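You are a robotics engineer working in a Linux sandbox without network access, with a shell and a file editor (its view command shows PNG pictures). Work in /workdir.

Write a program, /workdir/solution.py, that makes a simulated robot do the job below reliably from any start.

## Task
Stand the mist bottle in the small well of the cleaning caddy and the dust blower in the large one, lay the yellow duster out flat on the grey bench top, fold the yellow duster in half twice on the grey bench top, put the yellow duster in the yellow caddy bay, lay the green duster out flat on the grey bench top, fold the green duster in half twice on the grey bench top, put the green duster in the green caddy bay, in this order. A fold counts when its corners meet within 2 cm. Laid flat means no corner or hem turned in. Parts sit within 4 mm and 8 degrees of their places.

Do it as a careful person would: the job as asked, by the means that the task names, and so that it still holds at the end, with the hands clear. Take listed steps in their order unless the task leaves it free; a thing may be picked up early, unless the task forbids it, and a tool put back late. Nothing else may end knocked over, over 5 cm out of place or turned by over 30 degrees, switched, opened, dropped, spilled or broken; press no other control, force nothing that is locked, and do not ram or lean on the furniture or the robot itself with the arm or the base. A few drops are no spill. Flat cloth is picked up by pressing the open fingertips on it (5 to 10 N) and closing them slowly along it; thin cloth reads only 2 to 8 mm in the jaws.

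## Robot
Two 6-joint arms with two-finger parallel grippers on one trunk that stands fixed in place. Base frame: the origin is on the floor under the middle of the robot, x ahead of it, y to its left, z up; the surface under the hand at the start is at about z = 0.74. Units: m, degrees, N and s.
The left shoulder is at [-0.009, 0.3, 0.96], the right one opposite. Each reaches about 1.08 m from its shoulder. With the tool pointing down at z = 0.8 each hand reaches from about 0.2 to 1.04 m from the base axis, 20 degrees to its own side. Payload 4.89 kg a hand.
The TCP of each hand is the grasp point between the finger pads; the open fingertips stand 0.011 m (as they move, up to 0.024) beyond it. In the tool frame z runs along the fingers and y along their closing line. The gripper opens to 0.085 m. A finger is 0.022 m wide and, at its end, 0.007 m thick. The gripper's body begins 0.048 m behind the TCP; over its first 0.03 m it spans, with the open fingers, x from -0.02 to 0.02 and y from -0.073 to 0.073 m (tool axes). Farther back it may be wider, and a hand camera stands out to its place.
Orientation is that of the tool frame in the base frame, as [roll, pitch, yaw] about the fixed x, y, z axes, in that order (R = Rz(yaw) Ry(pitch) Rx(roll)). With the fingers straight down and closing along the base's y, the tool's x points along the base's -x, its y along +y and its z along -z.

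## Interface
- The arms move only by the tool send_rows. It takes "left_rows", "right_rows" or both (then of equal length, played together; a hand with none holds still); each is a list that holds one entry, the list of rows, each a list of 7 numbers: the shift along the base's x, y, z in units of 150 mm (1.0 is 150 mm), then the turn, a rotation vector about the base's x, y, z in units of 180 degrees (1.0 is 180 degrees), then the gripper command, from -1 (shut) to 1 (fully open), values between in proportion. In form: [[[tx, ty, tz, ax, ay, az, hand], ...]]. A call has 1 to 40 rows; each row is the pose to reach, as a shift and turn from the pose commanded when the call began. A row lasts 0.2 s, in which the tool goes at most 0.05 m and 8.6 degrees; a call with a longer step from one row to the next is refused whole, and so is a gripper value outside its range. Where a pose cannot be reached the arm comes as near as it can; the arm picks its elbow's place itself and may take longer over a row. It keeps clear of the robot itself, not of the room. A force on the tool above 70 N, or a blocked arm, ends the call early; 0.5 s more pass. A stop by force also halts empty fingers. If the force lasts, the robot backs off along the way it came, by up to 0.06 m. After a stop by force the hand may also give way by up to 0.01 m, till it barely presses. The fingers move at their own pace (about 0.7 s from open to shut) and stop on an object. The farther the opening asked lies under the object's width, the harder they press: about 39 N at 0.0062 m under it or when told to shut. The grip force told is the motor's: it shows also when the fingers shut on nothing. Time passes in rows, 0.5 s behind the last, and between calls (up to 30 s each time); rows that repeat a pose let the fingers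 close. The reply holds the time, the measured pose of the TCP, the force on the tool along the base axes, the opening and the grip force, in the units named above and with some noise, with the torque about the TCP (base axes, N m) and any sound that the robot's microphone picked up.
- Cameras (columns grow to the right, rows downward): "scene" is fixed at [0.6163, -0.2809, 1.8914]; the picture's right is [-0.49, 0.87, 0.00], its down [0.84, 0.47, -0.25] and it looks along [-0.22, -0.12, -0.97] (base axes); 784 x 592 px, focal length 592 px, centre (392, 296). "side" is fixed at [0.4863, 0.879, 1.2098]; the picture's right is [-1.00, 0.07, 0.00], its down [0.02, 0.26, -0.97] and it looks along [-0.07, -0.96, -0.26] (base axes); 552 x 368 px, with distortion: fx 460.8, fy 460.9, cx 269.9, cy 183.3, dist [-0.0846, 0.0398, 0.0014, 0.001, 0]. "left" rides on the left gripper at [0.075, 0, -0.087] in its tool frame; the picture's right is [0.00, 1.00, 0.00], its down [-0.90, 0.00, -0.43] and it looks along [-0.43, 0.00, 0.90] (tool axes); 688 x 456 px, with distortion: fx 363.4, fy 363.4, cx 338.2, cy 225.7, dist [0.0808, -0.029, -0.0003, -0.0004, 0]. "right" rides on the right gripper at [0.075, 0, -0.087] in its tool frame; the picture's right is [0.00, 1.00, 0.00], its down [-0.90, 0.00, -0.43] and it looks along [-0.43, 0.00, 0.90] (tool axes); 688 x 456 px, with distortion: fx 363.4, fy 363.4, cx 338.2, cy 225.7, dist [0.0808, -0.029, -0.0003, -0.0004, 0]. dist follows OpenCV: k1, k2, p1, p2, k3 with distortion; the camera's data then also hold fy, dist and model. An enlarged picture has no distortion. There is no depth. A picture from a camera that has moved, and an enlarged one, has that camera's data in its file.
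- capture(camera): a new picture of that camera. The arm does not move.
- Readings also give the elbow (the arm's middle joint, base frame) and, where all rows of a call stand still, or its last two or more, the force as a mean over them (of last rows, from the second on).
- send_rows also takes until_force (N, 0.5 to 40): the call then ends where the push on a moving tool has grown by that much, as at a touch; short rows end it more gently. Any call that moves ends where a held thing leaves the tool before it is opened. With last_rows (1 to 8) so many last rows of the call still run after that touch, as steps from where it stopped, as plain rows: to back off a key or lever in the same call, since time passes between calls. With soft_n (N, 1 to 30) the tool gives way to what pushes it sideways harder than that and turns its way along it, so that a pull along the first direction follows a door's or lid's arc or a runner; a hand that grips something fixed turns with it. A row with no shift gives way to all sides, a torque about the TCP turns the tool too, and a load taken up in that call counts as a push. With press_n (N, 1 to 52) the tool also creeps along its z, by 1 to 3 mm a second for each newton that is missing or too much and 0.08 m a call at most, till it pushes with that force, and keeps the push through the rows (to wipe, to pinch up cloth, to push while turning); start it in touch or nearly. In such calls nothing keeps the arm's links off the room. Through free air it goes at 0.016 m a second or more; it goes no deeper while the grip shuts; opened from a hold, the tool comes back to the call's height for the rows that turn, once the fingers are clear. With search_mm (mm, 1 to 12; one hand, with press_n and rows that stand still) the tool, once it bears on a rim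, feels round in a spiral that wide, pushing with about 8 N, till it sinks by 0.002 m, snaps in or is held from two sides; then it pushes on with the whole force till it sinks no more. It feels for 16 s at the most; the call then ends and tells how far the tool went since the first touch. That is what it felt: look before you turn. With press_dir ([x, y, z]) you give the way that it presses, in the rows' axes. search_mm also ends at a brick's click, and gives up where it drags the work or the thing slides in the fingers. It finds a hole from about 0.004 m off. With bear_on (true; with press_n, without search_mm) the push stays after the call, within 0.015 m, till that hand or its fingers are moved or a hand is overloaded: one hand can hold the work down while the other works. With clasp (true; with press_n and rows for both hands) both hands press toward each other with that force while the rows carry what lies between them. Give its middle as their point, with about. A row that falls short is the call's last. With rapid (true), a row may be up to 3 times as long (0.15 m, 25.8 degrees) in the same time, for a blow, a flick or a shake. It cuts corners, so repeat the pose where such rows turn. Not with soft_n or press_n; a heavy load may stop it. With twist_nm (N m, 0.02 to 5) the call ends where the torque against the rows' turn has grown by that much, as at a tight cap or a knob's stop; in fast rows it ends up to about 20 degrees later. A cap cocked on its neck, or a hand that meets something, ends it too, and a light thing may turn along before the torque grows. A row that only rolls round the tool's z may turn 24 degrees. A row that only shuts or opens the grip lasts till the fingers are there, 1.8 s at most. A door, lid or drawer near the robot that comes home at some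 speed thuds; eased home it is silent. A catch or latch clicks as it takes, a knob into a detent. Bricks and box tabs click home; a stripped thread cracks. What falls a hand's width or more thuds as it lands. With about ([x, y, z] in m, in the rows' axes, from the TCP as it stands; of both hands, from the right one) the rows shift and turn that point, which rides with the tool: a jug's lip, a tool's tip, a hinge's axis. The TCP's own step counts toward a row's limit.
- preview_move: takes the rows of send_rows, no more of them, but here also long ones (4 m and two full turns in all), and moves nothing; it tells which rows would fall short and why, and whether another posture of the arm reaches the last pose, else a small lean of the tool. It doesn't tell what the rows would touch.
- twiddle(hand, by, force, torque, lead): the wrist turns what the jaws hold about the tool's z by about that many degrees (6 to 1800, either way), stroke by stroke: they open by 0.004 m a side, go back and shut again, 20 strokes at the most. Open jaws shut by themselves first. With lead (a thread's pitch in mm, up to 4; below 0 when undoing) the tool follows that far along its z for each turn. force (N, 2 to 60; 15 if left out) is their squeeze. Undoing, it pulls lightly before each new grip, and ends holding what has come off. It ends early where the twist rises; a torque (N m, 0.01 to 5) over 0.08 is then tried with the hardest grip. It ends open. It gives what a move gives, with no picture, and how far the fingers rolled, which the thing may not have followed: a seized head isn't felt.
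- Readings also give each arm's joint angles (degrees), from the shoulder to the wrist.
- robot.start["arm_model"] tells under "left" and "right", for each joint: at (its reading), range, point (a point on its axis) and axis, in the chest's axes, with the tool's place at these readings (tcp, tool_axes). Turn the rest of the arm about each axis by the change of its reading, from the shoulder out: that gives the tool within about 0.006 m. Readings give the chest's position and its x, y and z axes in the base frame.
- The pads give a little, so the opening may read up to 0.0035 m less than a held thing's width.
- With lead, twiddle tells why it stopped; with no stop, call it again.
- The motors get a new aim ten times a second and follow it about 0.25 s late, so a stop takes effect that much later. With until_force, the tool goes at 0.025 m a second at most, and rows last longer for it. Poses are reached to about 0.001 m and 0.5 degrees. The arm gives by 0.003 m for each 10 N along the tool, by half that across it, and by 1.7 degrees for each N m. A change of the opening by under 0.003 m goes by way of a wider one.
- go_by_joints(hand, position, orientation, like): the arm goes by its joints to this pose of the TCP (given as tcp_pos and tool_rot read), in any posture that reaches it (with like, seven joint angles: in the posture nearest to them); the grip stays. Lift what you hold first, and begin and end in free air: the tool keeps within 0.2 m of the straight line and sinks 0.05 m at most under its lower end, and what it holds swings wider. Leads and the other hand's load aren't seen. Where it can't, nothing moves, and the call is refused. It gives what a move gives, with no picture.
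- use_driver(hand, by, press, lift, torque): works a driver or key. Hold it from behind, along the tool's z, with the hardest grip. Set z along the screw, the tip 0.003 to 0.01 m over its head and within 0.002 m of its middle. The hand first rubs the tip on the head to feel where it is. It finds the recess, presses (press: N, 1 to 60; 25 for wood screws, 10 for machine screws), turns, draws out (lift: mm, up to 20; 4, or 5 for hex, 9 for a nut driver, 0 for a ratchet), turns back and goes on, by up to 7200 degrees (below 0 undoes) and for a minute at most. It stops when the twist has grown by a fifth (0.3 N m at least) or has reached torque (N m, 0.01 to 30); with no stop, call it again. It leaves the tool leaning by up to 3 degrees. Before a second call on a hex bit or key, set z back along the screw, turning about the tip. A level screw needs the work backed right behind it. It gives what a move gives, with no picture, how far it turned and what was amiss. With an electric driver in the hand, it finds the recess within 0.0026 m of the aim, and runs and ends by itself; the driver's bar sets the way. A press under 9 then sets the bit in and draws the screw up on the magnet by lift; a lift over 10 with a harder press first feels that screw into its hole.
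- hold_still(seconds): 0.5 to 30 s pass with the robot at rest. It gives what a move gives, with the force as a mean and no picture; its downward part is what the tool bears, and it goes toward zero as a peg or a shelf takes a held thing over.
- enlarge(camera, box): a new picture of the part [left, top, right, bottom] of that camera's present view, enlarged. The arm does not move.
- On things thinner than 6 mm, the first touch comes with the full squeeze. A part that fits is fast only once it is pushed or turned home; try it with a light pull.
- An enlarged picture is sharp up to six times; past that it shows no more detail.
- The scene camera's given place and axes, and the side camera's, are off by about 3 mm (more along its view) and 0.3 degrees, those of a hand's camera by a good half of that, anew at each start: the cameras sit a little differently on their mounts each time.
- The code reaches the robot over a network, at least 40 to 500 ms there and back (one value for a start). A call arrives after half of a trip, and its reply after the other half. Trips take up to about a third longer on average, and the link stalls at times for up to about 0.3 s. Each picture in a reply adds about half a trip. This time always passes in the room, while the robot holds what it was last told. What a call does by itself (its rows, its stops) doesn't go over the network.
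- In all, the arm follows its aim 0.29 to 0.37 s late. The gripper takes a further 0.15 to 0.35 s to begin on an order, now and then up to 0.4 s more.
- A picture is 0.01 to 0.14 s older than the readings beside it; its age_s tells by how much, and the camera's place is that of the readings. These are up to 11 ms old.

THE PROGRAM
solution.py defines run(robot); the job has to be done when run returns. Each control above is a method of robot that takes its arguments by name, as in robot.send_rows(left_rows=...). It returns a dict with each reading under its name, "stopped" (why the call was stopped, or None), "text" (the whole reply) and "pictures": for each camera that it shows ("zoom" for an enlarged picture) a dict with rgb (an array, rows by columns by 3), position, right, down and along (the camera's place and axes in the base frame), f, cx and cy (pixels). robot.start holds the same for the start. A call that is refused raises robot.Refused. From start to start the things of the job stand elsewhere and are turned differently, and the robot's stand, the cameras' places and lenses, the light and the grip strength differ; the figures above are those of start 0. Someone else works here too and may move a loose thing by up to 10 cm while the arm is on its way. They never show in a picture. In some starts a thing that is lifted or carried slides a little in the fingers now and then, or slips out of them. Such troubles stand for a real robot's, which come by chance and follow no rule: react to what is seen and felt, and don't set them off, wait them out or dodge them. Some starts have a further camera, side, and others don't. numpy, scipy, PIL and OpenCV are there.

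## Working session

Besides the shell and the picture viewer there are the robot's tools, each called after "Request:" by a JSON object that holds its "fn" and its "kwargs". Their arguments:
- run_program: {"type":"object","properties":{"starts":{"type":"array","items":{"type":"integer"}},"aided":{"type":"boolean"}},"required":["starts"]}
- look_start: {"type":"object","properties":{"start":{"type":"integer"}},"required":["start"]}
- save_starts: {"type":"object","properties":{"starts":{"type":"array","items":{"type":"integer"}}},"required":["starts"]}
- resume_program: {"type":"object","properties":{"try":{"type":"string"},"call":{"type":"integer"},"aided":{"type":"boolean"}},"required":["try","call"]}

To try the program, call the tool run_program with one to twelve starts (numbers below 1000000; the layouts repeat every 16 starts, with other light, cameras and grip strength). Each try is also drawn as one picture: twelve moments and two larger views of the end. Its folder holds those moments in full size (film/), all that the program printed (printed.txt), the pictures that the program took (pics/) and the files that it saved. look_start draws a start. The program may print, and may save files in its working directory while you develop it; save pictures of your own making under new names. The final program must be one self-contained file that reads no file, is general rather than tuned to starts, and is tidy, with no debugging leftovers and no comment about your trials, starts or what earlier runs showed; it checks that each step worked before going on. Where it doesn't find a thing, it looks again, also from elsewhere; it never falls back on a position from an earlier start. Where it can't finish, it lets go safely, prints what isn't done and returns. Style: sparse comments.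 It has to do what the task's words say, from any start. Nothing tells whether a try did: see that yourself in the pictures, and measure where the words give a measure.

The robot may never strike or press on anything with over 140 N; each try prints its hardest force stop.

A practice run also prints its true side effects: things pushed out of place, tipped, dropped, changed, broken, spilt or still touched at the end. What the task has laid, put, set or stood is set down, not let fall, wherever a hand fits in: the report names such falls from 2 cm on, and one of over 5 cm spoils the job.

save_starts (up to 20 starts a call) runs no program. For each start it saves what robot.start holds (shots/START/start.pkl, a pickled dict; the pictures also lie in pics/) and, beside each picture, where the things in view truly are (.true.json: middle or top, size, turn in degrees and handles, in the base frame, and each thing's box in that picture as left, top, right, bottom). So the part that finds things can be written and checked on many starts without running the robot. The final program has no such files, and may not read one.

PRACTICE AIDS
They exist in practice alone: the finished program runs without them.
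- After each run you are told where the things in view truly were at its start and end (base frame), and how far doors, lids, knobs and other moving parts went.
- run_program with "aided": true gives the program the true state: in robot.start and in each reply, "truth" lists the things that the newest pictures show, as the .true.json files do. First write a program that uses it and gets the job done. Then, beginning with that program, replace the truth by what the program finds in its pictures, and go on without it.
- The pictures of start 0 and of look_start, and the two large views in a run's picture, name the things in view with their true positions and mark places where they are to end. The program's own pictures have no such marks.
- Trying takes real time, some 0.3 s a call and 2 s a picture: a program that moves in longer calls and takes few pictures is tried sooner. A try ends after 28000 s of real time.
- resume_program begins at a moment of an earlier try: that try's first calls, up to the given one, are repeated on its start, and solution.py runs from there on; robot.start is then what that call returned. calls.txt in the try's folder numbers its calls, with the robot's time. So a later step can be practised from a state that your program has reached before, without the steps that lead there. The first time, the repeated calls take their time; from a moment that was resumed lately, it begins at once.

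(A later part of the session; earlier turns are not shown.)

```bash
cd /workdir; cat dev/cloth.py
```

```text
from dbg import *  #D
import itertools  #D
from collections import namedtuple  #D
SIZE = 0.29
P = dict(opening=0.05, foot=0.016, two=False, tilt1=40, tilt2=0)  #D

Stance = namedtuple('Stance', 'cost middle inner yaw lean R balls')


class Mishap(Exception):
    pass


def ramp(x, zero, one):
    return np.clip((x - zero) / (one - zero), 0, 1)


def quadrilateral(xy):
    """The four outermost points, anticlockwise from the far left."""
    hull = cv2.convexHull(xy[:, :2].astype(np.float32))[:, 0].astype(float)
    pick = [int(np.argmax(hull @ way(45 + 90 * k)[:2])) for k in range(4)]
    for k in list(range(4)) * 3:
        d = hull[pick[(k + 1) % 4]] - hull[pick[k - 1]]
        pick[k] = int(np.argmax(hull @ vec(d[1], -d[0])))
    return np.c_[hull[pick], np.zeros(4)]


class Duster(Outline):
    def __init__(self, relief):
        super().__init__(relief)
        self.area = cv2.contourArea(self.xy[:, :2].astype(np.float32))
        self.middle = (self.xy.min(0) + self.xy.max(0)) / 2
        self.quad = quadrilateral(self.xy)
        self.sides = np.linalg.norm(np.roll(self.quad, -1, 0) - self.quad, axis=1)
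        inner = cv2.erode(relief.mask.astype(np.uint8), disc(5)) > 0
        self.top = float(np.percentile(relief.height[inner], 99.5)) if inner.any() else 0.0
        self.corners = {int(i): self.corner(i) for i in self.peaks(35)}

    def hems(self, i):
        runs = [self.xy[self.part(i + 3 * s, 14, s)] for s in (1, -1)]
        return runs, [unit(p[-4:].mean(0) - p[:4].mean(0)) for p in runs]

    def corner(self, i):
        """How much a point of the rim looks like a corner of the cloth: square, thin, with straight hems."""
        runs, ways = self.hems(i)
        angle = np.degrees(np.arccos(np.clip(ways[0] @ ways[1], -1, 1)))
        wobble = max(np.abs((p - p.mean(0)) @ cross(UP, w)).max() for p, w in zip(runs, ways))
        thin = sorted(np.percentile(self.thick[self.part(i, 22, s)], 20) for s in (1, -1))
        return float(ramp(abs(angle - 86), 48, 12) * (0.7 + 0.3 * ramp(wobble, 0.005, 0.002))
                     * (0.2 + 0.45 * ramp(thin[0], 0.012, 0.006) + 0.35 * ramp(thin[1], 0.016, 0.006)))

    def apart(self, i, j):
        return min((i - j) % self.n, (j - i) % self.n) * self.STEP

    def holds(self):
        """Points of the rim worth taking hold of: its corners, and where a hem runs out of sight."""
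        found = dict(self.corners)
        thin = ndimage.minimum_filter1d(self.thick < 0.007, 21, mode='wrap')
        for i in np.flatnonzero(thin & ~(np.roll(thin, 1) & np.roll(thin, -1))):
            if all(self.apart(i, j) > 0.05 for j in found):
                found[int(i)] = 0.0
        return found

    def pairs(self):
        """(promise, i, j) for holding up the rim from point i to point j; best are two neighbouring corners."""
        holds, found = self.holds(), []
        for i, j in itertools.permutations(holds, 2):
            part, d = self.part(i, (j - i) % self.n), norm(self.xy[i] - self.xy[j])
            if d < 0.09 or len(part) > self.n / 2:
                continue
            between = max([q for k, q in holds.items() if k in part[15:-15]], default=0)
            hem = np.mean(ramp(self.thick[part], 0.011, 0.006)) * ramp(d / len(part) / self.STEP, 0.75, 0.93)
            wide = (min(d, SIZE) - 4 * max(0, d - SIZE - 0.008)) / SIZE
            beyond = max(0, cv2.contourArea(self.xy[part, :2].astype(np.float32), True)) / SIZE ** 2
            sure = 0.7 * holds[i] * holds[j] + 0.2 * (holds[i] + holds[j]) - 0.4 * between - 1.5 * beyond
            found.append((sure + wide * (0.7 + 0.6 * hem), i, j))
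        return sorted(found, reverse=True)

    def spots(self, i, opening):
        """Ways to pinch the rim at point i: (middle, way to the inner finger, cost)."""
        _, ways = self.hems(i)
        d = unit(cross(UP, ways[0] - ways[1]))
        sharp = float(ramp(ways[0] @ ways[1], -0.9, -0.3))
        found = []
        for angle, deeper in itertools.product((0, -40, 40), (0, 0.018, 0.036) if self.area < 0.7 * SIZE ** 2 else (0,)):
            u = turn(UP, angle) @ d
            middle = self.xy[i] + d * (P['foot'] - 0.007 * (1 - sharp) + deeper) + u * opening / 2
            under = np.array([[middle + u * s + cross(UP, u) * t for s in np.linspace(-0.55, 0.65, 30) * opening]
                              for t in (-0.006, 0.006)])
            off = 1 - self.relief.covers(under).mean()
            hem = ramp(self.relief.seen(self.relief.lines, self.relief.behind(under)).max(1).min(), 0.025, 0.05)
            found.append((middle, u, abs(angle) / 100 + 2 * off + 20 * max(0, self.relief.at(under).max() - 0.007)
                          + 20 * deeper + 1.2 * hem * (1 - self.corners.get(i, 0))))
        return sorted(found, key=lambda spot: spot[2])[:4]

    def run(self, a, b):
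        """Points from a to b and the length of cloth up to each."""
        line = np.linspace(a, b, 100)
        line[:, 2] = ndimage.gaussian_filter1d(self.relief.at(line), 1.5)
        return line * XY, np.r_[0, np.cumsum(np.linalg.norm(np.diff(line, axis=0), axis=1))]

    def halfway(self, k, inset):
        """The middle of side k by length of cloth, this far inside the rim."""
        a, b = self.quad[k], self.quad[(k + 1) % 4]
        along = unit(b - a)
        inward = cross(UP, along)
        line, s = self.run(a + along * 0.004 + inward * 0.02, b - along * 0.004 + inward * 0.02)
        p = line[np.searchsorted(s, s[-1] / 2)] - inward * 0.02
        rim = self.xy[np.abs((self.xy - p) @ along) < 0.012]
        rim = rim[np.linalg.norm(rim - p, axis=1) < 0.05]
        return p + inward * (inset + (np.median((rim - p) @ inward) if len(rim) else 0))


class Hands:
    """Moves that keep clear of the room, and the pinches that work cloth."""

    def __init__(self, arms, boxes):
        self.a, self.boxes = arms, boxes

    def room(self, balls):
        return min(box.gap(balls) for box in self.boxes)

    def clearance(self, ways, start=None):
        start = start or {h: self.a.pose(h) for h in SIDE}
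        poses = self.a.rows({h: ways.get(h, []) for h in SIDE}, 0.25, start)
        least = 1.0
        for row in zip(*(poses[h] for h in SIDE)):
            balls = [body(h, p, R, (g + 1) * 0.0425) for h, (p, R, g) in zip(SIDE, row)]
            gaps = gap(*balls) - 0.008, self.room(np.vstack(balls)), *(0.82 - stretch(h, p, R)[0] for h, (p, R, _) in zip(SIDE, row))
            if min(gaps) < least: self.why = gaps, row[0][0], row[1][0]  #D
            least = min(least, *gaps)
        return least

    def route(self, goals):
        """The clearance and the waypoints of a way to each hand's goals: up first, then round the other arm."""
        best = None
        for aside, height in ((0, 0.84), (0.1, 0.86), (0, 0.95), (0.2, 0.95)):
            ways = {}
            for h, points in goals.items():
                (p, R, _), (q, S, g) = self.a.pose(h), points[0]
                p, step = at(p, max(p[2], height)), vec(0, aside * SIDE[h], 0)
                q = at(q, max(q[2], height)) + step
                ways[h] = [(p, reaching(h, p, R, 0.812)) if p[2] > self.a.pos(h)[2] + 0.005 else (),
                           (p + step, reaching(h, p + step, R, 0.812)) if aside and p[2] < 0.99 else (),
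                           (q, reaching(h, q, S, 0.812), g), *(points if norm(q - points[0][0]) > 0.001 else [(), *points[1:]])]
            clear = self.clearance(ways)
            if not best or clear > best[0] + 0.002:
                best = clear, ways
            if clear > 0:
                break
        return best

    def travel(self, goals, **options):
        clear, ways = self.route(goals)
        if clear < 0: self.clearance(ways); log('TIGHT', self.why)  #D
        stopped = self.a.move(ways, **options)
        short = max(norm(self.a.pos(h) - points[-1][0]) for h, points in goals.items())
        if stopped or short > 0.012:
            raise Mishap(stopped or 'out of reach')

    def stances(self, hand, spots, opening, z=FELT, shift=1):
        """The ways for a hand to stand on any of these spots with both fingertips, cheapest first."""
        found = []
        for p, d, cost in spots:
            for yaw, lean in itertools.product((heading(d) - 90, heading(d) + 90), range(-32, 33, 8)):
                R = down(yaw, lean)
                t, end = touching(p, R, opening, z), touching(p + d * shift * opening / 2, R, 0, z)
                (span, roll), (last, _) = stretch(hand, t + UP * 0.03, R), stretch(hand, end, R)
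                if max(span, last) > 0.808 or not -150 < roll < 160:
                    continue
                balls = np.vstack([body(hand, t, R, opening), body(hand, end, R)[:14]])
                if self.room(balls) > 0.002:
                    found.append(Stance(cost + abs(lean) / 60 + abs(wrap(yaw)) / 200, p, d, yaw, lean, R, balls))
        return sorted(found, key=lambda s: s.cost)

    def plans(self, spots, opening, z=FELT, shift=1):
        """(cost, stance of each hand) for one or two lists of spots, cheapest first."""
        found = []
        for hands in itertools.permutations(SIDE, len(spots)):
            for both in itertools.product(*[self.stances(h, s, opening, z, shift) for h, s in zip(hands, spots)]):
                found.append((sum(s.cost for s in both), dict(zip(hands, both))))
        return (p for p in sorted(found, key=lambda p: p[0]) if len(spots) == 1 or gap(*[s.balls for s in p[1].values()]) > 0.012)

    def rest(self, hand):
        return [(vec(0.62, 0.34 * SIDE[hand], 1.0), down(), 1.0)]

    def above(self, plan, opening, z=FELT):
        goals = {h: self.rest(h) for h in SIDE}
        for h, s in plan.items():
            t = touching(s.middle, s.R, opening, z)
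            goals[h] = [(t + UP * 0.04, reaching(h, t + UP * 0.04, s.R, 0.812), jaw(opening)), (t + UP * 0.006, s.R)]
        return goals

    def press(self, hands, force, rows=2, **options):
        self.a.play({h: [self.a.pose(h)] * rows for h in hands}, press_n=force, **options)

    def pinch(self, plan, opening, z=FELT, shift=1, force=7, step=0.006):
        """Pinch up a pleat; with shift the inner finger stays where it is."""
        a = self.a
        self.travel(self.above(plan, opening, z))
        self.press(plan, force, 3)
        for h in plan: log('pressed', state(a, h))  #D
        a.play({h: [(a.pos(h) + s.inner * shift * opening / 2 * f, a.rot(h), jaw(opening * (1 - f)))
                    for f in np.linspace(0, 1, 2 + int(opening / step))[1:]] for h, s in plan.items()}, press_n=force)
        weak = [h for h in plan if a.now[h + '_finger_force'] < 25]
        if weak:
            a.play({h: [(a.pos(h), a.rot(h), g) for g in (jaw(max(0.0032, a.width(h) + 0.0005)), SHUT)] for h in weak})
        for h in plan: log('pinched', state(a, h))  #D
        self.check(plan)

    def unpinch(self, inner, opening):
        """Press the pleat's foot on the bench and draw it out flat with the outer finger."""
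        a = self.a
        self.press(inner, 4)
        a.play({h: [(a.pos(h) - d * opening / 2 * f - a.rot(h)[:, 2] * (tip(opening * f) - tip(0)), a.rot(h), jaw(opening * f))
                    for f in np.linspace(0, 1, 7)[1:]] for h, d in inner.items()}, press_n=4)
        for h in inner: log('unpinched', state(a, h))  #D

    def holding(self, hand):
        return self.a.grip[hand] == SHUT and self.a.width(hand) > 0.00025

    def check(self, hands, stopped=None):
        if stopped or not all(map(self.holding, hands)):
            raise Mishap(stopped or 'the cloth is not in the fingers')

    def carry(self, *steps, **options):
        self.check(steps[0], self.a.move({h: [s[h] for s in steps] for h in steps[0]}, **options))

    def tips(self, hand):
        return self.a.pos(hand) + self.a.rot(hand)[:, 2] * tip(0)

    @staticmethod
    def held(hand, q, R):
        """A pose like R that puts the shut fingertips at q."""
        for _ in range(2):
            R = reaching(hand, q - R[:, 2] * tip(0), R, 0.808)
        return q - R[:, 2] * tip(0), R, SHUT

    def level(self, hand, q, yaw, lean):
        """A pose with both shut fingertips level on q, leaning as nearly as asked as the arm can."""
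        for other in sorted(range(-36, 37, 4), key=lambda x: abs(x - lean)):
            R = down(yaw, other)
            if stretch(hand, touching(q, R, 0, q[2]), R)[0] < 0.803:
                return touching(q, R, 0, q[2]), R, SHUT
        return self.held(hand, q, down(yaw))


class Laundry(Hands):
    """The work on the dusters, done on the clear strip of bench between the caddy and the wall."""

    def __init__(self, arms, boxes, near, wall, mid):
        super().__init__(arms, boxes)
        self.near, self.wall, self.mid = near, wall, mid
        self.chance = np.random.default_rng(start_no())
        self.n = 0  #D

    def rest(self, hand):
        return [(vec(0.66, self.mid + 0.34 * SIDE[hand], 1.0), down(), 1.0)]

    def look(self, colour, y=None, half=0.29):
        a, y = self.a, self.mid if y is None else y
        hand = 'right' if y < 0.03 else 'left'
        for x in self.near + np.arange(0.09, -0.03, -0.01):
            spots = [vec(x, y + s * 0.055 * SIDE[hand], 1.135) for s in (-1, 1)]
            R = reaching(hand, spots[0], down())
            view = a.expect(hand, (spots[1], R))
            if view.project(vec(self.near - 0.025, y, TOP))[1] > 0:
                break
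        grid = Grid((self.near - 0.03, y - half), (self.wall + 0.02, y + half), 0.0008)
        frame = [vec(x, y + s * half, TOP) for x in (self.near - 0.025, self.wall + 0.015) for s in (-0.9, 0.9)]
        self.travel({hand: [(spots[1], R, 1.0)], OTHER[hand]: self.rest(OTHER[hand])}, hold=2)
        first = a.zoom(hand, frame)
        a.move({hand: [(spots[0], R)]}, hold=2)
        second = a.zoom(hand, frame)
        relief = Relief(first, second, grid, colour)
        self.n += 1; self.name = f'L{self.n:02d}'; self.last = relief  #D
        pickle.dump((first.data, second.data, grid, colour), open(self.name + '.pkl', 'wb')); save(self.name + '.png', draw(relief))  #D
        if relief.mask.sum() * grid.res ** 2 < 0.003:
            raise Mishap('the duster is out of sight')
        v = Duster(relief)
        log('look', self.name, hand, 'area', v.area / SIZE ** 2, 'sides', v.sides, 'top', v.top, 'corners', sorted(v.corners.values())[::-1][:5])  #D
        return v

    def mark(self, v, text, plan=None):  #D
        marks = [('l', v.xy[k], v.xy[k] - v.inward[k] * 0.004, (0, 255, 0)) for k in range(0, v.n, 3) if v.thick[k] < 0.007]  #D
        marks += [('t', v.xy[i], f'{q:.1f}') for i, q in v.corners.items() if q > 0.1]  #D
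        marks += [('l', s.middle - s.inner * 0.02, s.middle + s.inner * 0.02, (255, 0, 255) if h == 'left' else (0, 255, 255)) for h, s in (plan or {}).items()]  #D
        save(self.name + '.png', draw(v.relief, marks + [('T', v.relief.grid.high - vec(0.035, 0.02), text)]))  #D

    def trail(self, hand, inner, opening, length=0.38):
        """Hang what one hand holds and draw it out along the bench."""
        a = self.a
        R, here = a.rot(hand), self.tips(hand)
        s = -np.sign(R[:, 1] @ inner)
        x = self.near + 0.17
        top = vec(x, self.mid - 0.2 * s, TOP + length)
        half = SIDE[hand] * (stretch(hand, a.pos(hand), R)[1] - stretch(hand, a.pos(hand), down())[1]) / 2
        self.carry(*[{hand: self.held(hand, q, S)} for q, S in (
            (here + UP * 0.05, R), (at(here * 0.6 + top * 0.4, TOP + 0.8 * length), down(half)), (top, down()),
            (vec(x, self.mid + 0.15 * s, TOP + 0.03), down()), (vec(x, self.mid + 0.18 * s, FELT + 0.006), down()))])
        if abs(a.rot(hand)[2, 1]) < 0.04:
            self.unpinch({hand: vec(0, -s, 0)}, opening)
        else:
            a.move({hand: [(None, None, jaw(opening))]})

    def abreast(self, plan, centre, d, spin, rest=0):
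        """Poses that hold the pinches d apart across the bench, once turned by spin less rest."""
        return {h: self.held(h, centre + way(90 - rest) * SIDE[h] * d / 2, turn(UP, spin - rest) @ s.R) for h, s in plan.items()}

    def lifting(self, plan, opening):
        """The turn, the distance between the pinches and the steps that hang the cloth between both hands."""
        left, right = (at(plan[h].middle + plan[h].inner * opening / 2, FELT) for h in SIDE)
        spin, d, centre = wrap(90 - heading(left - right)), norm(left - right), (left + right) / 2
        top = vec(self.near + 0.1, self.mid, TOP + 0.33)
        steps = [self.abreast(plan, centre + UP * 0.04, d, spin, spin)]
        steps += [self.abreast(plan, centre + (top - centre) * vec(f, f, min(1, 1.5 * f)), d, spin, spin * (1 - f))
                  for f in (0.25, 0.5, 0.75, 1)]
        return spin, top, steps

    def choose(self, v, opening):
        """The best two-handed hold that the arms can take and lift: (plan, whether it is laid away from the robot)."""
        best = None
        options = [(promise + 0.12 * self.chance.random(), i, j) for promise, i, j in v.pairs()]
        for promise, i, j in sorted(options, reverse=True)[:6]:
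            if best and promise < best[0]:
                break
            out, tried = cross(unit(v.xy[j] - v.xy[i]), UP), 0
            for cost, plan in self.plans([v.spots(i, opening), v.spots(j, opening)], opening):
                spin = wrap(90 - heading(plan['left'].middle - plan['right'].middle))
                if abs(spin) > 115 or not all(-150 < 20 + SIDE[h] * (wrap(s.yaw) + spin) < 160 for h, s in plan.items()):
                    continue
                away = (turn(UP, spin) @ out)[0] > 0
                worth = promise - 0.15 * cost - abs(spin) / 1500 - P.get('back', 0.06) * (not away)
                tried += 1
                if tried > 12:
                    break
                if best and worth < best[0]:
                    continue
                steps = self.lifting(plan, opening)[2]
                if (self.clearance({h: [s[h] for s in steps] for h in SIDE}, steps[0]) > 0
                        and self.route(self.above(plan, opening))[0] > 0):
                    best = worth, plan, away
            log('option', promise, v.xy[i][:2], v.xy[j][:2], tried, best and best[0])  #D
        return best and best[1:]

    def spread(self, plan, away, opening):
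        """Hang what both hands hold, draw it taut, and lay it down with the held side leading."""
        a = self.a
        spin, top, steps = self.lifting(plan, opening)
        self.carry(*steps, speed=0.2)
        if (a.force('right') - a.force('left'))[1] < 4:
            a.move({h: [pose] for h, pose in self.abreast(plan, top, 0.38, spin).items()}, speed=0.025, until_force=2.5)
        d, pull = norm(self.tips('left') - self.tips('right')), (a.force('right') - a.force('left'))[1] / 2
        log('taut', d, 'pull', pull, 'spin', spin, 'away', away, a.width('left'), a.width('right'))  #D
        self.check(SIDE)
        d -= 0.003 + max(pull, 0) * 0.001
        inner = {h: turn(UP, spin) @ s.inner for h, s in plan.items()}
        ahead = 1 if away else -1
        foot = 0.022 + opening * max(abs(u[0]) for u in inner.values())
        x0, x1 = (self.near - 0.05, self.wall - 0.02 - foot) if away else (self.wall - 0.03, self.near + foot)
        while not away and self.room(np.vstack([body(h, p, R) for h, (p, R, _) in self.abreast(plan, vec(x0, self.mid, TOP + 0.28), d, spin).items()])) < 0.004:
            x0 -= 0.005
        kind = 'A' if away else self.chance.choice(list(P.get('kinds', 'A')))
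        way_ = {'A': ((x0, 0.33), (x0, 0.29)), 'B': ((x0, 0.31), (x0, 0.275), (x0 - 0.06, 0.24)),
                'C': ((x0, 0.31), (x0, 0.28)), 'D': ((self.near + 0.05, 0.31), (min(x0, self.wall - 0.06), 0.285))}[kind]
        steps = [self.abreast(plan, vec(x, self.mid, TOP + z), d, spin) for x, z in (*way_, (x1 - 0.03 * ahead, 0.035), (x1, 0.012))]
        log('kind', kind, self.wall - x0)
        level = {h: self.level(h, vec(x1, self.mid + SIDE[h] * d / 2, FELT + 0.006), s.yaw + spin, s.lean) for h, s in plan.items()}
        opened = {h: (p - inner[h] * opening / 2, R, jaw(opening)) for h, (p, R, _) in level.items()}
        neat = (max(abs(R[2, 1]) for _, R, _ in level.values()) < 0.04
                and self.clearance({h: [level[h], opened[h]] for h in SIDE}, steps[-2]) > 0)
        if neat: steps[-1] = level
        if kind == 'A':
            self.carry(*steps, speed=0.2)
        elif kind == 'B':
            self.carry(steps[0], speed=0.15, hold=6); P.get('peek', lambda: 0)()
            self.carry(*steps[1:3], speed=0.08); P.get('peek', lambda: 0)()
            self.carry(*steps[3:], speed=0.12)
        elif kind == 'C':
            self.carry(*steps[:2], speed=0.15, hold=6)
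            self.carry(*steps[2:], speed=0.5, rapid=True)
        else:
            self.carry(steps[0], speed=0.15)
            self.carry(*steps[1:], speed=0.55, rapid=True)
        log('laid', neat, state(a, 'left'), state(a, 'right'))  #D
        if neat:
            self.unpinch(inner, opening)
        else:
            a.move({h: [(None, None, jaw(0.025))] for h in SIDE})

    def shake_out(self, v, stuck):
        opening = P['opening']
        choice = None if stuck else self.choose(v, opening)
        if choice:
            self.mark(v, 'spread', choice[0])  #D
            self.pinch(choice[0], opening)
            return self.spread(*choice, opening)
        holds = v.holds()
        for i in sorted(holds, key=lambda i: -holds[i] - 3 * norm(v.xy[i] - v.middle) - 0.3 * self.chance.random()):
            for _, plan in self.plans([v.spots(i, opening)], opening):
                (hand, stance), = plan.items()
                self.mark(v, 'trail', plan)  #D
                self.pinch(plan, opening)
                return self.trail(hand, stance.inner, opening)
        raise Mishap('no hold within reach')

    def draw_out(self, v, k):
        """Press on both ends of side k and slide them apart."""
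        a = self.a
        p, q = v.quad[k], v.quad[(k + 1) % 4]
        along, slack = unit(q - p), SIZE - v.sides[k] + 0.008
        inward = cross(UP, along)
        ends = np.array([p + along * 0.016 + inward * 0.018, q - along * 0.016 + inward * 0.018])
        goals = ends + np.outer((-0.5, 0.5), along) * slack
        goals[:, 0] += max(0, self.near + 0.03 - goals[:, 0].min()) - max(0, goals[:, 0].max() - self.wall + 0.035)
        spots = [[(e, way(heading(along) + x), 0) for x in (0, 90)] for e in ends]
        for _, plan in itertools.islice(self.plans(spots, 0.0), 20):
            above = self.above(plan, 0.0)
            slide = {h: (goals - ends)[int(norm(s.middle - ends[1]) < 1e-6)] for h, s in plan.items()}
            start = {h: (*above[h][-1], SHUT) for h in SIDE}
            if self.clearance({h: [(start[h][0] + slide[h],)] for h in SIDE}, start) > 0 and self.route(above)[0] > 0:
                self.mark(v, f'draw {k}', plan)  #D
                self.travel(above)
                self.press(plan, 4, press_dir=[0, 0, -1])
                a.move({h: [(a.pos(h) + slide[h],)] for h in SIDE}, speed=0.025, press_n=4, press_dir=[0, 0, -1])
                log('drawn', k, slack, state(a, 'left'), state(a, 'right'))  #D
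                return True
        log('cannot draw', k)  #D
        return False

    def flat(self, v):
        return v.area > 0.94 * SIZE ** 2 and v.sides.min() > SIZE - 0.013 and v.top < 0.018

    def flatten(self, colour, tries=14):
        drawn, areas = 0, []
        for _ in range(tries):
            try:
                v = self.look(colour)
                if self.flat(v):
                    return v
                if v.area > 0.8 * SIZE ** 2 and v.sides.min() > SIZE - 0.06 and drawn < 4:
                    drawn += 1
                    k = int(np.argmin(v.sides))
                    if sum(self.draw_out(v, j) for j in (k, (k + 2) % 4) if j == k or v.sides[j] < SIZE - 0.01):
                        continue
                drawn = 0
                areas.append(v.area / SIZE ** 2)
                stuck = len(areas) > 3 and max(areas[-3:]) < min(0.62, max(areas[:-3]) + 0.04)
                if stuck:
                    areas.clear()
                self.shake_out(v, stuck)
            except Mishap as e:
                log('MISHAP', e, state(self.a, 'left'), state(self.a, 'right'))  #D
                self.let_go()
            if time.time() - T0 > P.get('limit', 1e9): break  #D

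    def let_go(self):
        """Set down on the strip whatever cloth the hands still hold."""
        a = self.a
        holding = [h for h in SIDE if self.holding(h)]
        raised = [h for h in holding if self.tips(h)[2] > TOP + 0.03]
        if len(raised) == 1:
            a.move(self.route({OTHER[raised[0]]: self.rest(OTHER[raised[0]])})[1])
            self.trail(raised[0], a.rot(raised[0])[:, 1] * SIDE[raised[0]], 0.04)
        else:
            a.move({h: [self.held(h, at(self.tips(h), TOP + 0.02), a.rot(h)) if h in raised else (), (None, None, jaw(0.03))] for h in SIDE})

    def laying(self, plan, spine, ahead, length, tilt, z=TOP, drag=0.0):
        """The steps that lift a pinched fold, let it hang, and lay it down with its spine leading."""
        middle = sum(s.middle for s in plan.values()) / len(plan)
        steps = [{h: self.held(h, at(s.middle, TOP + length + 0.015), s.R) for h, s in plan.items()}]
        for back, up, f in ((length + 0.02 + drag, length + 0.015, 0), (length + 0.01, length - 0.02 - drag / 4, 0), (0.025, 0.03, 0.8), (0, 0.012, 1)):
            T = turn(cross(UP, ahead), tilt * f)
            steps.append({h: self.held(h, at(spine + s.middle - middle - ahead * back, z + up), T @ s.R) for h, s in plan.items()})
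        return steps

    def lay(self, steps, ahead, tilt):
        a = self.a
        self.carry(steps[0], speed=0.1)
        P.get('peek', lambda: 0)()  #D
        self.carry(*steps[1:], speed=0.1)
        for h in steps[0]: log('laid', state(a, h))  #D
        lift = np.sin(np.radians(tilt))
        a.move({h: [(a.pos(h) + UP * 0.012 * lift, None, jaw(0.028))] for h in steps[0]}, speed=0.1)
        a.move({h: [(a.pos(h) + UP * 0.03 + ahead * 0.04 * lift,)] for h in steps[0]}, speed=0.1)

    def fold(self, v, k, hands, spine, ahead, tilt, opening=0.04):
        """Pinch the line from the middle of side k to the middle of the opposite one, and lay it down as the spine."""
        ends = [v.halfway(j, 0.014) for j in (k, k + 2)]
        across = unit(cross(UP, ends[0] - ends[1]))
        ahead = across * np.sign(across @ ahead)
        spots = [[(p, across, 0)] for p in (ends if hands == 2 else [sum(ends) / 2])]
        for tilt, (_, plan) in itertools.product((tilt, tilt * 0.7, tilt * 0.4), itertools.islice(self.plans(spots, opening, shift=0), 25)):
            steps = self.laying(plan, spine, ahead, SIZE / 2 - opening / 2, tilt, drag=0.07)
            start = {h: steps[0].get(h, self.rest(h)[0]) for h in SIDE}
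            if self.clearance({h: [s[h] for s in steps] for h in plan}, start) > 0 and self.route(self.above(plan, opening))[0] > 0:
                self.mark(v, 'fold', plan); log('tilt', tilt)  #D
                self.pinch(plan, opening, shift=0, force=9)
                return self.lay(steps, ahead, tilt)
        raise Mishap('the fold is out of reach')

    def stow(self, v, bay):
        spine = v.halfway(2, 0.0)
        inner = cross(UP, unit(v.quad[3] - v.quad[2]))
        opening = 0.065
        plan = next(p for _, p in self.plans([[(spine + inner * 0.02, inner, 0)]], opening, FELT + 0.006) if 'right' in p)
        self.mark(v, 'stow', plan)  #D
        self.pinch(plan, opening, FELT + 0.006, force=9)
        a = self.a
        here = self.tips('right')
        self.carry({'right': self.held('right', at(here, TOP + 0.17), a.rot('right'))}, speed=0.1)
        P.get('peek', lambda: 0)()  #D
        self.carry({'right': self.held('right', at(bay + vec(0, 0.06, 0), TOP + 0.17), down())}, speed=0.15)
        there = {'right': plan['right']._replace(middle=bay + vec(0, 0.06, 0), R=down())}
        self.lay(self.laying(there, bay - vec(0, 0.045, 0), vec(0, -1, 0), 0.115, P['tilt2'], TOP + 0.008)[1:], vec(0, -1, 0), P['tilt2'])


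def setup(robot):  #D
    import glob  #D
    T = {}  #D
    for f in glob.glob(f'/workdir/shots/{start_no() % 16}/pics/*.true.json'):  #D
        for t in json.load(open(f))['things']: T[t['name']] = t  #D
    for t in robot.start.get('truth', []): T[t['name']] = t  #D
    cx, cy, _ = T['grey bench top']['top']; tub = T['cloth tub']  #D
    boxes = [Box((cx + 0.89, 0), (1, 3), 0, 3), Box(tub['centre'], tub['size'][:2], tub['yaw'], 0.79), Box((cx - 0.138, cy + 0.559), (0.45, 0.29), 0, 0.815), Box((cx - 0.138, cy + 0.559), (0.38, 0.22), 0, 0.845), Box((cx - 0.16, cy + 0.072), (0.39, 0.27), 0, 0.766)]  #D
    boxes += [Box(T[n]['centre'], (0.06, 0.06), 0, 0.865) for n in ('mist bottle', 'dust blower') if n in T and T[n]['centre'][2] > 0.78]  #D
    return Laundry(Arms(robot), boxes, cx + 0.035, cx + 0.39, min(0.0, cy + 0.23)), T  #D


def from_tub(w, m):  #D
    a = w.a  #D
    R = reaching('right', at(m, 0.92), reaching('right', at(m, 0.77), down()))  #D
    w.travel({'left': w.rest('left'), 'right': [(at(m, 0.92), R, jaw(0.07)), (at(m, 0.775),)]})  #D
    a.play({'right': [(at(m, 0.768), R, jaw(0.07))] * 4}, press_n=7)  #D
    a.play({'right': [(a.pos('right'), R, jaw(0.07 * (1 - f))) for f in np.linspace(0, 1, 12)[1:]]}, press_n=7)  #D
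    log('tub', state(a, 'right'))  #D
    if a.now['right_finger_force'] < 25: a.play({'right': [(a.pos('right'), a.rot('right'), g) for g in (jaw(max(0.0032, a.width('right') + 0.0005)), SHUT)]})  #D
    x = w.near + 0.17  #D
    w.carry(*[{'right': w.held('right', q, down())} for q in (at(m, 0.84), at(m, 1.1), vec(x, -0.3, 1.06), vec(x, -0.2, 1.0), vec(x, 0.06, 0.77), vec(x, 0.10, 0.755))])  #D
    a.move({'right': [(None, None, jaw(0.07))]})  #D
```

```bash
cd /workdir; cat dev/dbg.py dev/fake.py dev/story.py dev/pick.py dev/seq.py dev/mkset.py; cat solution.py | tail -60; ls shots/0 shots/0/pics; cat shots/0/pics/*scene.true.json | head -80
```

```text
import sys,os,re,time,json,pickle
sys.path.insert(0,'/workdir/dev')
from lib import *
import lib
_f=None; T0=time.time(); CALLS=[0]; NOW=[0.0]
def start_no():
    m=re.search(r'start(\d+)',os.getcwd()); return int(m.group(1)) if m else 0
def fmt(x):
    if isinstance(x,np.ndarray): return np.array2string(x,precision=3,suppress_small=True,separator=',').replace(' ','').replace('\n','')
    if isinstance(x,(float,np.floating)): return f'{x:.4g}'
    if isinstance(x,(list,tuple)): return '('+' '.join(map(fmt,x))+')'
    if isinstance(x,dict): return '{'+' '.join(f'{k}:{fmt(v)}' for k,v in x.items())+'}'
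    return str(x)
def log(*a):
    global _f
    if _f is None: _f=open('log.txt','a')
    print(f'[{NOW[0]:.0f}|{time.time()-T0:.0f}|c{CALLS[0]}]',*map(fmt,a),file=_f,flush=True)
KNOWN=('time_s','left_','right_','chest','left joints allow','right joints allow')
TRUTH=[None]
def note(self,r):
    CALLS[0]+=1
    if 'truth' in r: TRUTH[0]=r['truth']
    if 'left_tcp_pos' in r:
        self.now=r; NOW[0]=r['time_s']
        for l in r['text'].split('\n'):
            if not l.startswith(KNOWN) and 'as much as was asked' not in l and l.strip(): log('   note:',l[:200])
    return r
lib.Arms.note=note
def thing(name,truth=None):
    return next((t for t in (truth or TRUTH[0] or []) if t['name']==name),None)
def state(a,h):
    r=a.now; return f"{h} {r[h+'_tcp_pos']} {r[h+'_tool_rot']} F{r.get(h+'_mean force',r[h+'_force'])} w={r[h+'_grip_width']} ff={r[h+'_finger_force']}"
def save(name,rgb): cv2.imwrite(name,rgb[...,::-1])
def load(f):
    d=json.load(open(f[:-4]+'.json')); d['rgb']=cv2.imread(f)[...,::-1].copy(); return Picture(d)
def draw(r,marks=(),top=0.03,ticks=True):
    col=cv2.applyColorMap(np.clip(r.height/top*255,0,255).astype(np.uint8),cv2.COLORMAP_TURBO)[...,::-1].copy()
    col[~r.sure]=col[~r.sure]//2; col[~r.mask]=0
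    im=r.rgb.copy(); g=r.grid
    if ticks:
        for x in np.arange(0,1.2,0.05):
            for y in np.arange(-1,1,0.05):
                u=g.cell(vec(x,y)).astype(int); cv2.circle(im,tuple(map(int,u)),1,(255,0,0),-1)
                if abs(x)<1e-6: cv2.putText(im,f'{y:.2f}',(int(u[0])-14,12),0,0.35,(255,0,0))
                if abs(y)<1e-6: cv2.putText(im,f'{x:.2f}',(2,int(u[1])+4),0,0.35,(255,0,0))
    for m in marks:
        if m[0]=='o': cv2.circle(im,tuple(map(int,g.cell(m[1]))),5,m[2],1)
        if m[0]=='l': cv2.line(im,tuple(map(int,g.cell(m[1]))),tuple(map(int,g.cell(m[2]))),m[3],2)
        if m[0]=='t': cv2.putText(im,m[2],tuple(map(int,g.cell(m[1]))),0,0.7,(0,0,255),2)
        if m[0]=='T': cv2.putText(im,m[2],tuple(map(int,g.cell(m[1]))),0,0.9,(0,0,255),2)
    return np.hstack([im,col])

def guarded(f):
    def run(robot):
        try: f(robot)
        except Exception:
            import traceback
            log('CRASH',traceback.format_exc())
            if os.environ.get('FAKE'): raise
            print('crash, see log')
    return run

def peeker(robot,a):
    n=[0]
    def peek(points=None):
        cam='side' if 'side' in robot.start['pictures'] else 'scene'
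        pic=Picture(robot.start['pictures'][cam]); c=at(a.pos('right')+vec(0,0.04,0),0.84) if points is None else points
        uv=pic.project(c); H,W=pic.rgb.shape[:2]; w=0.22*pic.f[0]/norm(c-pic.pos); h=w*H/W
        m=np.clip(uv,[w,h],[W-w,H-h]); box=[int(x) for x in (m[0]-w,m[1]-h,m[0]+w,m[1]+h)]
        n[0]+=1; save(f'P{n[0]:02d}.png',a.note(robot.enlarge(camera=cam,box=box))['pictures']['zoom']['rgb'])
    return peek
"""Kinematic stand-in for smoke tests: python3 dev/fake.py layout"""
import sys,os,pickle,json,glob,runpy,copy
sys.path.insert(0,'/workdir/dev'); os.environ['FAKE']='1'
from lib import *
L=int(sys.argv[1]); d=f'/tmp/fake/000_start{L}'; os.system(f'rm -rf {d}; mkdir -p {d}'); os.chdir(d)
class Refused(Exception): pass
class Fake:
    Refused=Refused
    def __init__(s):
        s.start=pickle.load(open(f'/workdir/shots/{L%16}/start.pkl','rb')); T={}
        for f in glob.glob(f'/workdir/shots/{L%16}/pics/*.true.json'):
            for t in json.load(open(f))['things']: T[t['name']]=t
        s.start['truth']=list(T.values()); s.cx=T['grey bench top']['top'][0]
        s.p={h:np.array(s.start[h+'_tcp_pos']) for h in SIDE}; s.R={h:Rot.from_euler('xyz',s.start[h+'_tool_rot'],degrees=True).as_matrix() for h in SIDE}
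        s.start['pictures']={k:v for k,v in s.start['pictures'].items()}
        s.w={h:0.085 for h in SIDE}; s.t=0; s.k=0; s.rng=np.random.default_rng(L)
        s.tex=blur(s.rng.normal(size=(1500,1500)).astype(np.float32),1.2)*0.15+1
    def reply(s,**kw):
        r={'stopped':None,'text':'','time_s':s.t,'pictures':{}}
        for h in SIDE:
            r.update({h+'_tcp_pos':s.p[h].round(4).tolist(),h+'_tool_rot':Rot.from_matrix(s.R[h]).as_euler('xyz',degrees=True).round(1).tolist(),h+'_force':[0,0,0],h+'_moment':[0,0,0],h+'_grip_width':max(s.w[h],0.003),h+'_finger_force':40*(s.w[h]<0.003)})
        return {**r,**kw}
    def send_rows(s,left_rows=None,right_rows=None,**kw):
        json.dumps([left_rows,right_rows,kw]); n=set()
        for h,rows in (('left',left_rows),('right',right_rows)):
            if not rows: continue
            rows=np.array(rows[0]); n.add(len(rows)); assert 1<=len(rows)<=40 and np.abs(rows[:,6]).max()<=1
            full=np.vstack([np.zeros(7),rows]); k=3 if kw.get('rapid') else 1
            assert np.linalg.norm(np.diff(full[:,:3],axis=0),axis=1).max()*0.15<=0.0501*k,'step'
            rs=Rot.from_rotvec(full[:,3:6]*np.pi); assert np.degrees((rs[1:]*rs[:-1].inv()).magnitude()).max()<=8.61*k,'turn'
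            if kw.get('until_force'): rows=rows[:max(1,len(rows)//6)]
            for r in rows:
                p=s.p[h]+r[:3]*0.15; R=Rot.from_rotvec(r[3:6]*np.pi).as_matrix()@s.R[h]; sp,ro=stretch(h,p,R)
                if sp>0.82 or abs(ro)>175: print('  far',h,p.round(3),round(sp,3),round(ro)); break
            r=rows[-1]; s.p[h]=s.p[h]+r[:3]*0.15; s.R[h]=Rot.from_rotvec(r[3:6]*np.pi).as_matrix()@s.R[h]; s.w[h]=(r[6]+1)*0.0425
        assert len(n)==1; s.t+=0.7+0.2*n.pop()
        g=gap(*[body(h,s.p[h],s.R[h],s.w[h]) for h in SIDE])
        if g<0: print('  arms close',g,s.p)
        if kw.get('press_n'): s.k+=1
        return s.reply()
    def hold_still(s,seconds): s.t+=seconds; return s.reply()
    def pic(s,c,box=None):
        if c not in SIDE: return s.start['pictures'][c]
        R=s.R[c]; d=dict(position=s.p[c]+R@vec(.075,0,-.087),right=R@vec(0,1,0),down=R@unit(vec(-.9,0,-.43)),along=R@unit(vec(-.43,0,.9)),f=363.4,cx=338.2,cy=225.7,rgb=None)
        if box:
            k=688/(box[2]-box[0]); d.update(f=363.4*k,cx=(338.2-box[0])*k,cy=(225.7-box[1])*k)
        uv=np.stack(np.meshgrid(np.arange(688.),np.arange(456.)),-1); P=Picture(d).onto(uv,0.743)
        rng=np.random.default_rng(L*100+s.k); q=np.array([[-1,-1],[1,-1],[1,1],[-1,1]])*0.145
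        q=q*(1-rng.random((4,1))*rng.choice([0.03,0.15,0.3,0.7]))+vec(s.cx+0.21,-0.02)
        cell=lambda p:(np.asarray(p)[...,:2]+vec(0,1))*750
        m=np.zeros((1500,1500),np.uint8); cv2.fillPoly(m,[cell(q).astype(np.int32)],1)
        u=cell(P).astype(np.float32); T=cv2.remap(s.tex*m,u[...,0],u[...,1],1)[...,None]
        d['rgb']=np.clip(np.where(T>0.4,T*vec(190,160,40),150),0,255).astype(np.uint8); return d
    def capture(s,camera): return s.reply(pictures={camera:s.pic(camera)})
    def enlarge(s,camera,box): json.dumps(box); return s.reply(pictures={'zoom':s.pic(camera,box)})
f=Fake(); runpy.run_path('/workdir/solution.py')['run'](f); print('ok',L,round(f.t))
import sys,glob,re
run=sys.argv[1]
for d in sorted(glob.glob(f'/workdir/runs/{run}_start*'),key=lambda d:int(re.findall(r'\d+',d)[-1])):
    if len(sys.argv)>2 and d.split('start')[-1] not in sys.argv[2].split(','): continue
    out=[]
    for l in open(d+'/log.txt'):
        w=l.split()
        if len(w)<2: continue
        if w[1]=='look': out.append(f"[{w[2][1:]}:{float(w[5]):.2f}]")
        elif w[1]=='taut': out.append(f"{float(w[2])*100:.0f}{'+' if w[8]=='True' else '-'}")
        elif w[1]=='kind' and w[2]!='A': out[-1]+=w[2]
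        elif w[1]=='drawn': out.append('d')
        elif w[1]=='MISHAP': out.append('M('+' '.join(w[2:7])[:22]+')')
        elif w[1] in('tilt','TRIAL','AGAIN','TIGHT','CRASH','cannot','trail','FOLD','STEP'): out.append(w[1]+(''.join(w[2:5]) if w[1] in('tilt','STEP','FOLD') else ''))
    print(d.split('start')[-1],l.split()[0],' '.join(out).replace('TRIAL','T'))
import sys,cv2,numpy as np
# pick.py run cols width start:L ...   (picture over height map, cropped to the cloth)
run,cols,w=sys.argv[1],int(sys.argv[2]),int(sys.argv[3]); ims=[]; both='rgb' not in sys.argv
for x in sys.argv[4:]:
    if ':' not in x: continue
    s,ls=x.split(':')
    for l in ls.split(','):
        im=cv2.imread(f'/workdir/runs/{run}_start{s}/L{int(l):02d}.png'); W=im.shape[1]//2
        ys,xs=np.nonzero(im[:,W:].max(2)); m=(int((xs.min()+xs.max())/2),int((ys.min()+ys.max())/2)); n=int(max(np.ptp(xs),np.ptp(ys)))+40
        a,b=[cv2.resize(cv2.getRectSubPix(np.ascontiguousarray(x),(n,n),m),(w,w),interpolation=cv2.INTER_AREA) for x in (im[:,:W],im[:,W:])]
        cv2.putText(a,f'{s}:{l}',(4,w-5),0,0.5,(255,255,255),1); ims.append(np.vstack([a,b]) if both else a)
ims+=[ims[0]*0]*(-len(ims)%cols)
cv2.imwrite('/tmp/m.png',np.vstack([np.hstack(ims[i:i+cols]) for i in range(0,len(ims),cols)]))
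import sys,glob,cv2,numpy as np,re
# seq.py run starts|all cols [both] [from:to]   (one row per start, cropped)
run=sys.argv[1]; ds=sorted(glob.glob(f'/workdir/runs/{run}_start*'),key=lambda d:int(re.findall(r'\d+',d)[-1]))
if sys.argv[2]!='all': ds=[f'/workdir/runs/{run}_start{s}' for s in sys.argv[2].split(',')]
cols=int(sys.argv[3]); both='both' in sys.argv; sl=slice(None); w=min(1990//cols,560)
for x in sys.argv[4:]:
    if ':' in x: sl=slice(*[int(v) if v else None for v in x.split(':')])
rows=[]; ims=[]
for d in ds:
    for f in sorted(glob.glob(d+'/L*.png'))[sl]:
        im=cv2.imread(f); W=im.shape[1]//2; c=max(0,(W-580)//2)
        a,b=im[:,c:W-c],im[:,W+c:2*W-c]
        if 'crop' in sys.argv:
            ys,xs=np.nonzero(im[:,W:].max(2)); m=(int((xs.min()+xs.max())/2),int((ys.min()+ys.max())/2)); n=int(max(np.ptp(xs),np.ptp(ys)*580/506))+50
            a,b=[cv2.getRectSubPix(np.ascontiguousarray(x),(n,n*506//580),m) for x in (im[:,:W],im[:,W:])]
        im=np.vstack([a,b]) if both else a
        im=cv2.resize(im,(w,int(w*506/580)*(1+both)),interpolation=cv2.INTER_AREA)
        cv2.putText(im,d.split('start')[1]+' '+f.split('/')[-1][:-4],(4,im.shape[0]-5),0,0.45,(255,255,255),1); ims.append(im)
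    if 'pack' not in sys.argv: ims+=[im*0]*(-len(ims)%cols) if ims else []
ims+=[ims[0]*0]*(-len(ims)%cols)
cv2.imwrite('/tmp/m.png',np.vstack([np.hstack(ims[i:i+cols]) for i in range(0,len(ims),cols)]))
import sys,glob,re,os; sys.path.insert(0,'/workdir/dev')
from cloth import *
os.makedirs('/tmp/set',exist_ok=True)
def relief(d,name):
    f=f"/tmp/set/{d.split('/')[-1]}_{name}.pkl"
    if not os.path.exists(f):
        a,b,g,c=pickle.load(open(f'{d}/{name}.pkl','rb')); r=Relief(Picture(a),Picture(b),g,c); pickle.dump(r,open(f,'wb'))
    return pickle.load(open(f,'rb'))
def actions(run):
    for d in sorted(glob.glob(f'/workdir/runs/{run}_start*')):
        cur=None
        for l in open(d+'/log.txt'):
            w=l.split()
            if len(w)<2: continue
            if w[1]=='look':
                if cur and 'w' in cur and 'ij' in cur: yield dict(cur,after=float(w[5]))
                cur=dict(d=d,name=w[2],area=float(w[5]),best=None)
            elif w[1]=='option' and w[-1]!=cur['best'] and w[-1]!='None':
                cur['best']=w[-1]; cur['ij']=[np.array(eval(x)) for x in w[3:5]]
            elif w[1]=='taut': cur['w']=(float(w[9])*1000,float(w[10])*1000); cur['taut']=float(w[2])
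            elif w[1]=='MISHAP' and cur: cur.pop('w',None)
if __name__=='__main__':
    rows=[]
    for run in sys.argv[1:]:
        for a in actions(run):
            if a['area']>0.7 or re.search('014_start(1|11)$',a['d']): continue
            v=Duster(relief(a['d'],a['name'])); H=v.holds()
            i,j=[min(H,key=lambda k:norm(v.xy[k,:2]-p)) for p in a['ij']]
            part=v.part(i,(j-i)%v.n); d=norm(v.xy[i]-v.xy[j])
            if H[j]>H[i]: near=part[::-1]
            else: near=part
            rows.append([a['area'],max(H[i],H[j]),min(H[i],H[j]),np.mean(ramp(v.thick[part],0.011,0.006)),d/len(part)/v.STEP,d,max(0,cv2.contourArea(v.xy[part,:2].astype(np.float32),True))/SIZE**2,min(a['w']),max(a['w']),a['after']])
    pickle.dump(np.array(rows),open('/tmp/rows.pkl','wb'))
import sys; sys.path.insert(0,'/workdir/dev')
from cloth import *
def shot(a,h,name,points=None):
    p=a.see(h) if points is None else a.zoom(h,points)
    pickle.dump((p.data,TRUTH[0]),open(name+'.pkl','wb')); save(name+'.png',p.rgb)
def aim(h,target,dist,yaw,pitch):
    R=down(yaw,pitch-25.5); along=R@unit(vec(-.43,0,.9))
    return target-along*dist-R@vec(.075,0,-.087),R,1.0
@guarded
def run(robot):
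    a=Arms(robot); T={}
    import glob
    for f in glob.glob(f'/workdir/shots/{start_no() % 16}/pics/*.true.json'):
        for t in json.load(open(f))['things']: T[t['name']]=t
    a.move({'left':[(at(a.pos('left'),1.2),),(vec(.36,.15,1.2),down(),1.0)],'right':[(at(a.pos('right'),1.2),),(vec(.36,-.45,1.2),down(),1.0)]},hold=2)
    log(state(a,'left'),state(a,'right'),a.now['left_elbow'],a.now['right_elbow'])
    shot(a,'left','S_left'); shot(a,'right','S_right')
    a.move({'left':[(vec(.45,.4,1.15),down(),1.0)]})
    cx,cy,_=T['grey bench top']['top']
    box=lambda c,r:[c+vec(x,y,z)*r for x in(-1,1) for y in(-1,1) for z in(-1,1)]
    c=vec(cx-0.16,cy+0.072,0.76)
    a.move({'right':[aim('right',c-vec(0.03,0,0),0.42,0,10)]},hold=2); shot(a,'right','C')
    c=vec(cx-0.27,cy+0.17,0.76)
    a.move({'right':[aim('right',c,0.3,0,5)]},hold=2); shot(a,'right','W0',box(c,0.06))
    a.move({'right':[aim('right',c,0.36,70,45)]},hold=2); shot(a,'right','W1',box(c,0.06))
    for n in ('mist bottle','dust blower'):
        c=np.array(T[n]['centre'])
        for k,yaw in enumerate((-25,55)):
            p,R,g=aim('right',c,0.33,yaw,40)
            a.move({'right':[(at(a.pos('right'),1.03),),(at(p,1.03),R),(p,R,g)]},hold=2); shot(a,'right',n[5]+n[6]+str(k),box(c,0.05))
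shots/0:
pics
start.pkl

shots/0/pics:
000_left.json
000_left.png
000_left.true.json
000_right.json
000_right.png
000_right.true.json
000_scene.json
000_scene.png
000_scene.true.json
000_side.json
000_side.png
000_side.true.json
{"time_s": 0.0, "things": [{"name": "mist bottle", "centre": [0.444, -0.123, 0.8], "size": [0.037, 0.037, 0.113], "yaw": -54.0, "tilt": 0, "foot_top_z": [0.744, 0.857], "box": [498, 402, 526, 425]}, {"name": "dust blower", "centre": [0.593, -0.365, 0.799], "size": [0.05, 0.05, 0.118], "yaw": -172.0, "tilt": 0, "foot_top_z": [0.74, 0.858], "box": [343, 406, 371, 434]}, {"name": "yellow duster", "centre": [0.555, -0.772, 0.765], "corners": [[0.461, -0.781, 0.749], [0.555, -0.851, 0.763], [0.646, -0.816, 0.771], [0.553, -0.68, 0.765]], "top_z": 0.822, "box": [142, 261, 235, 334]}, {"name": "grey bench top", "top": [0.648, -0.227, 0.74], "size": [1.385, 0.78], "yaw": -90.0}, {"name": "yellow caddy bay", "top": [0.585, -0.192, 0.744], "size": [0.188, 0.186], "yaw": -90.0}, {"name": "green duster", "centre": [0.712, -0.797, 0.762], "corners": [[0.581, -0.75, 0.771], [0.591, -0.79, 0.771], [0.752, -0.882, 0.761], [0.764, -0.722, 0.757]], "top_z": 0.796, "box": [83, 311, 191, 407]}, {"name": "green caddy bay", "top": [0.392, -0.192, 0.744], "size": [0.188, 0.186], "yaw": -90.0}, {"name": "cleaning caddy", "centre": [0.488, -0.155, 0.753], "size": [0.27, 0.39, 0.026], "yaw": -90.0, "tilt": 0, "foot_top_z": [0.74, 0.766], "box": [369, 305, 589, 562]}, {"name": "cloth tub", "centre": [0.644, -0.78, 0.765], "size": [0.2, 0.4, 0.05], "yaw": -99.0, "tilt": 0, "foot_top_z": [0.74, 0.79], "box": [44, 230, 264, 449]}, {"name": "teal t-shirt", "centre": [0.607, 0.325, 0.774], "corners": [[0.512, 0.304, 0.746], [0.639, 0.219, 0.75], [0.723, 0.284, 0.754], [0.602, 0.446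, 0.757]], "top_z": 0.843, "box": [649, 568, 746, 592]}, {"name": "wash basket", "centre": [0.51, 0.332, 0.775], "size": [0.28, 0.44, 0.07], "yaw": -90.0, "tilt": 0, "foot_top_z": [0.74, 0.81], "box": [623, 429, 750, 592]}]}
```

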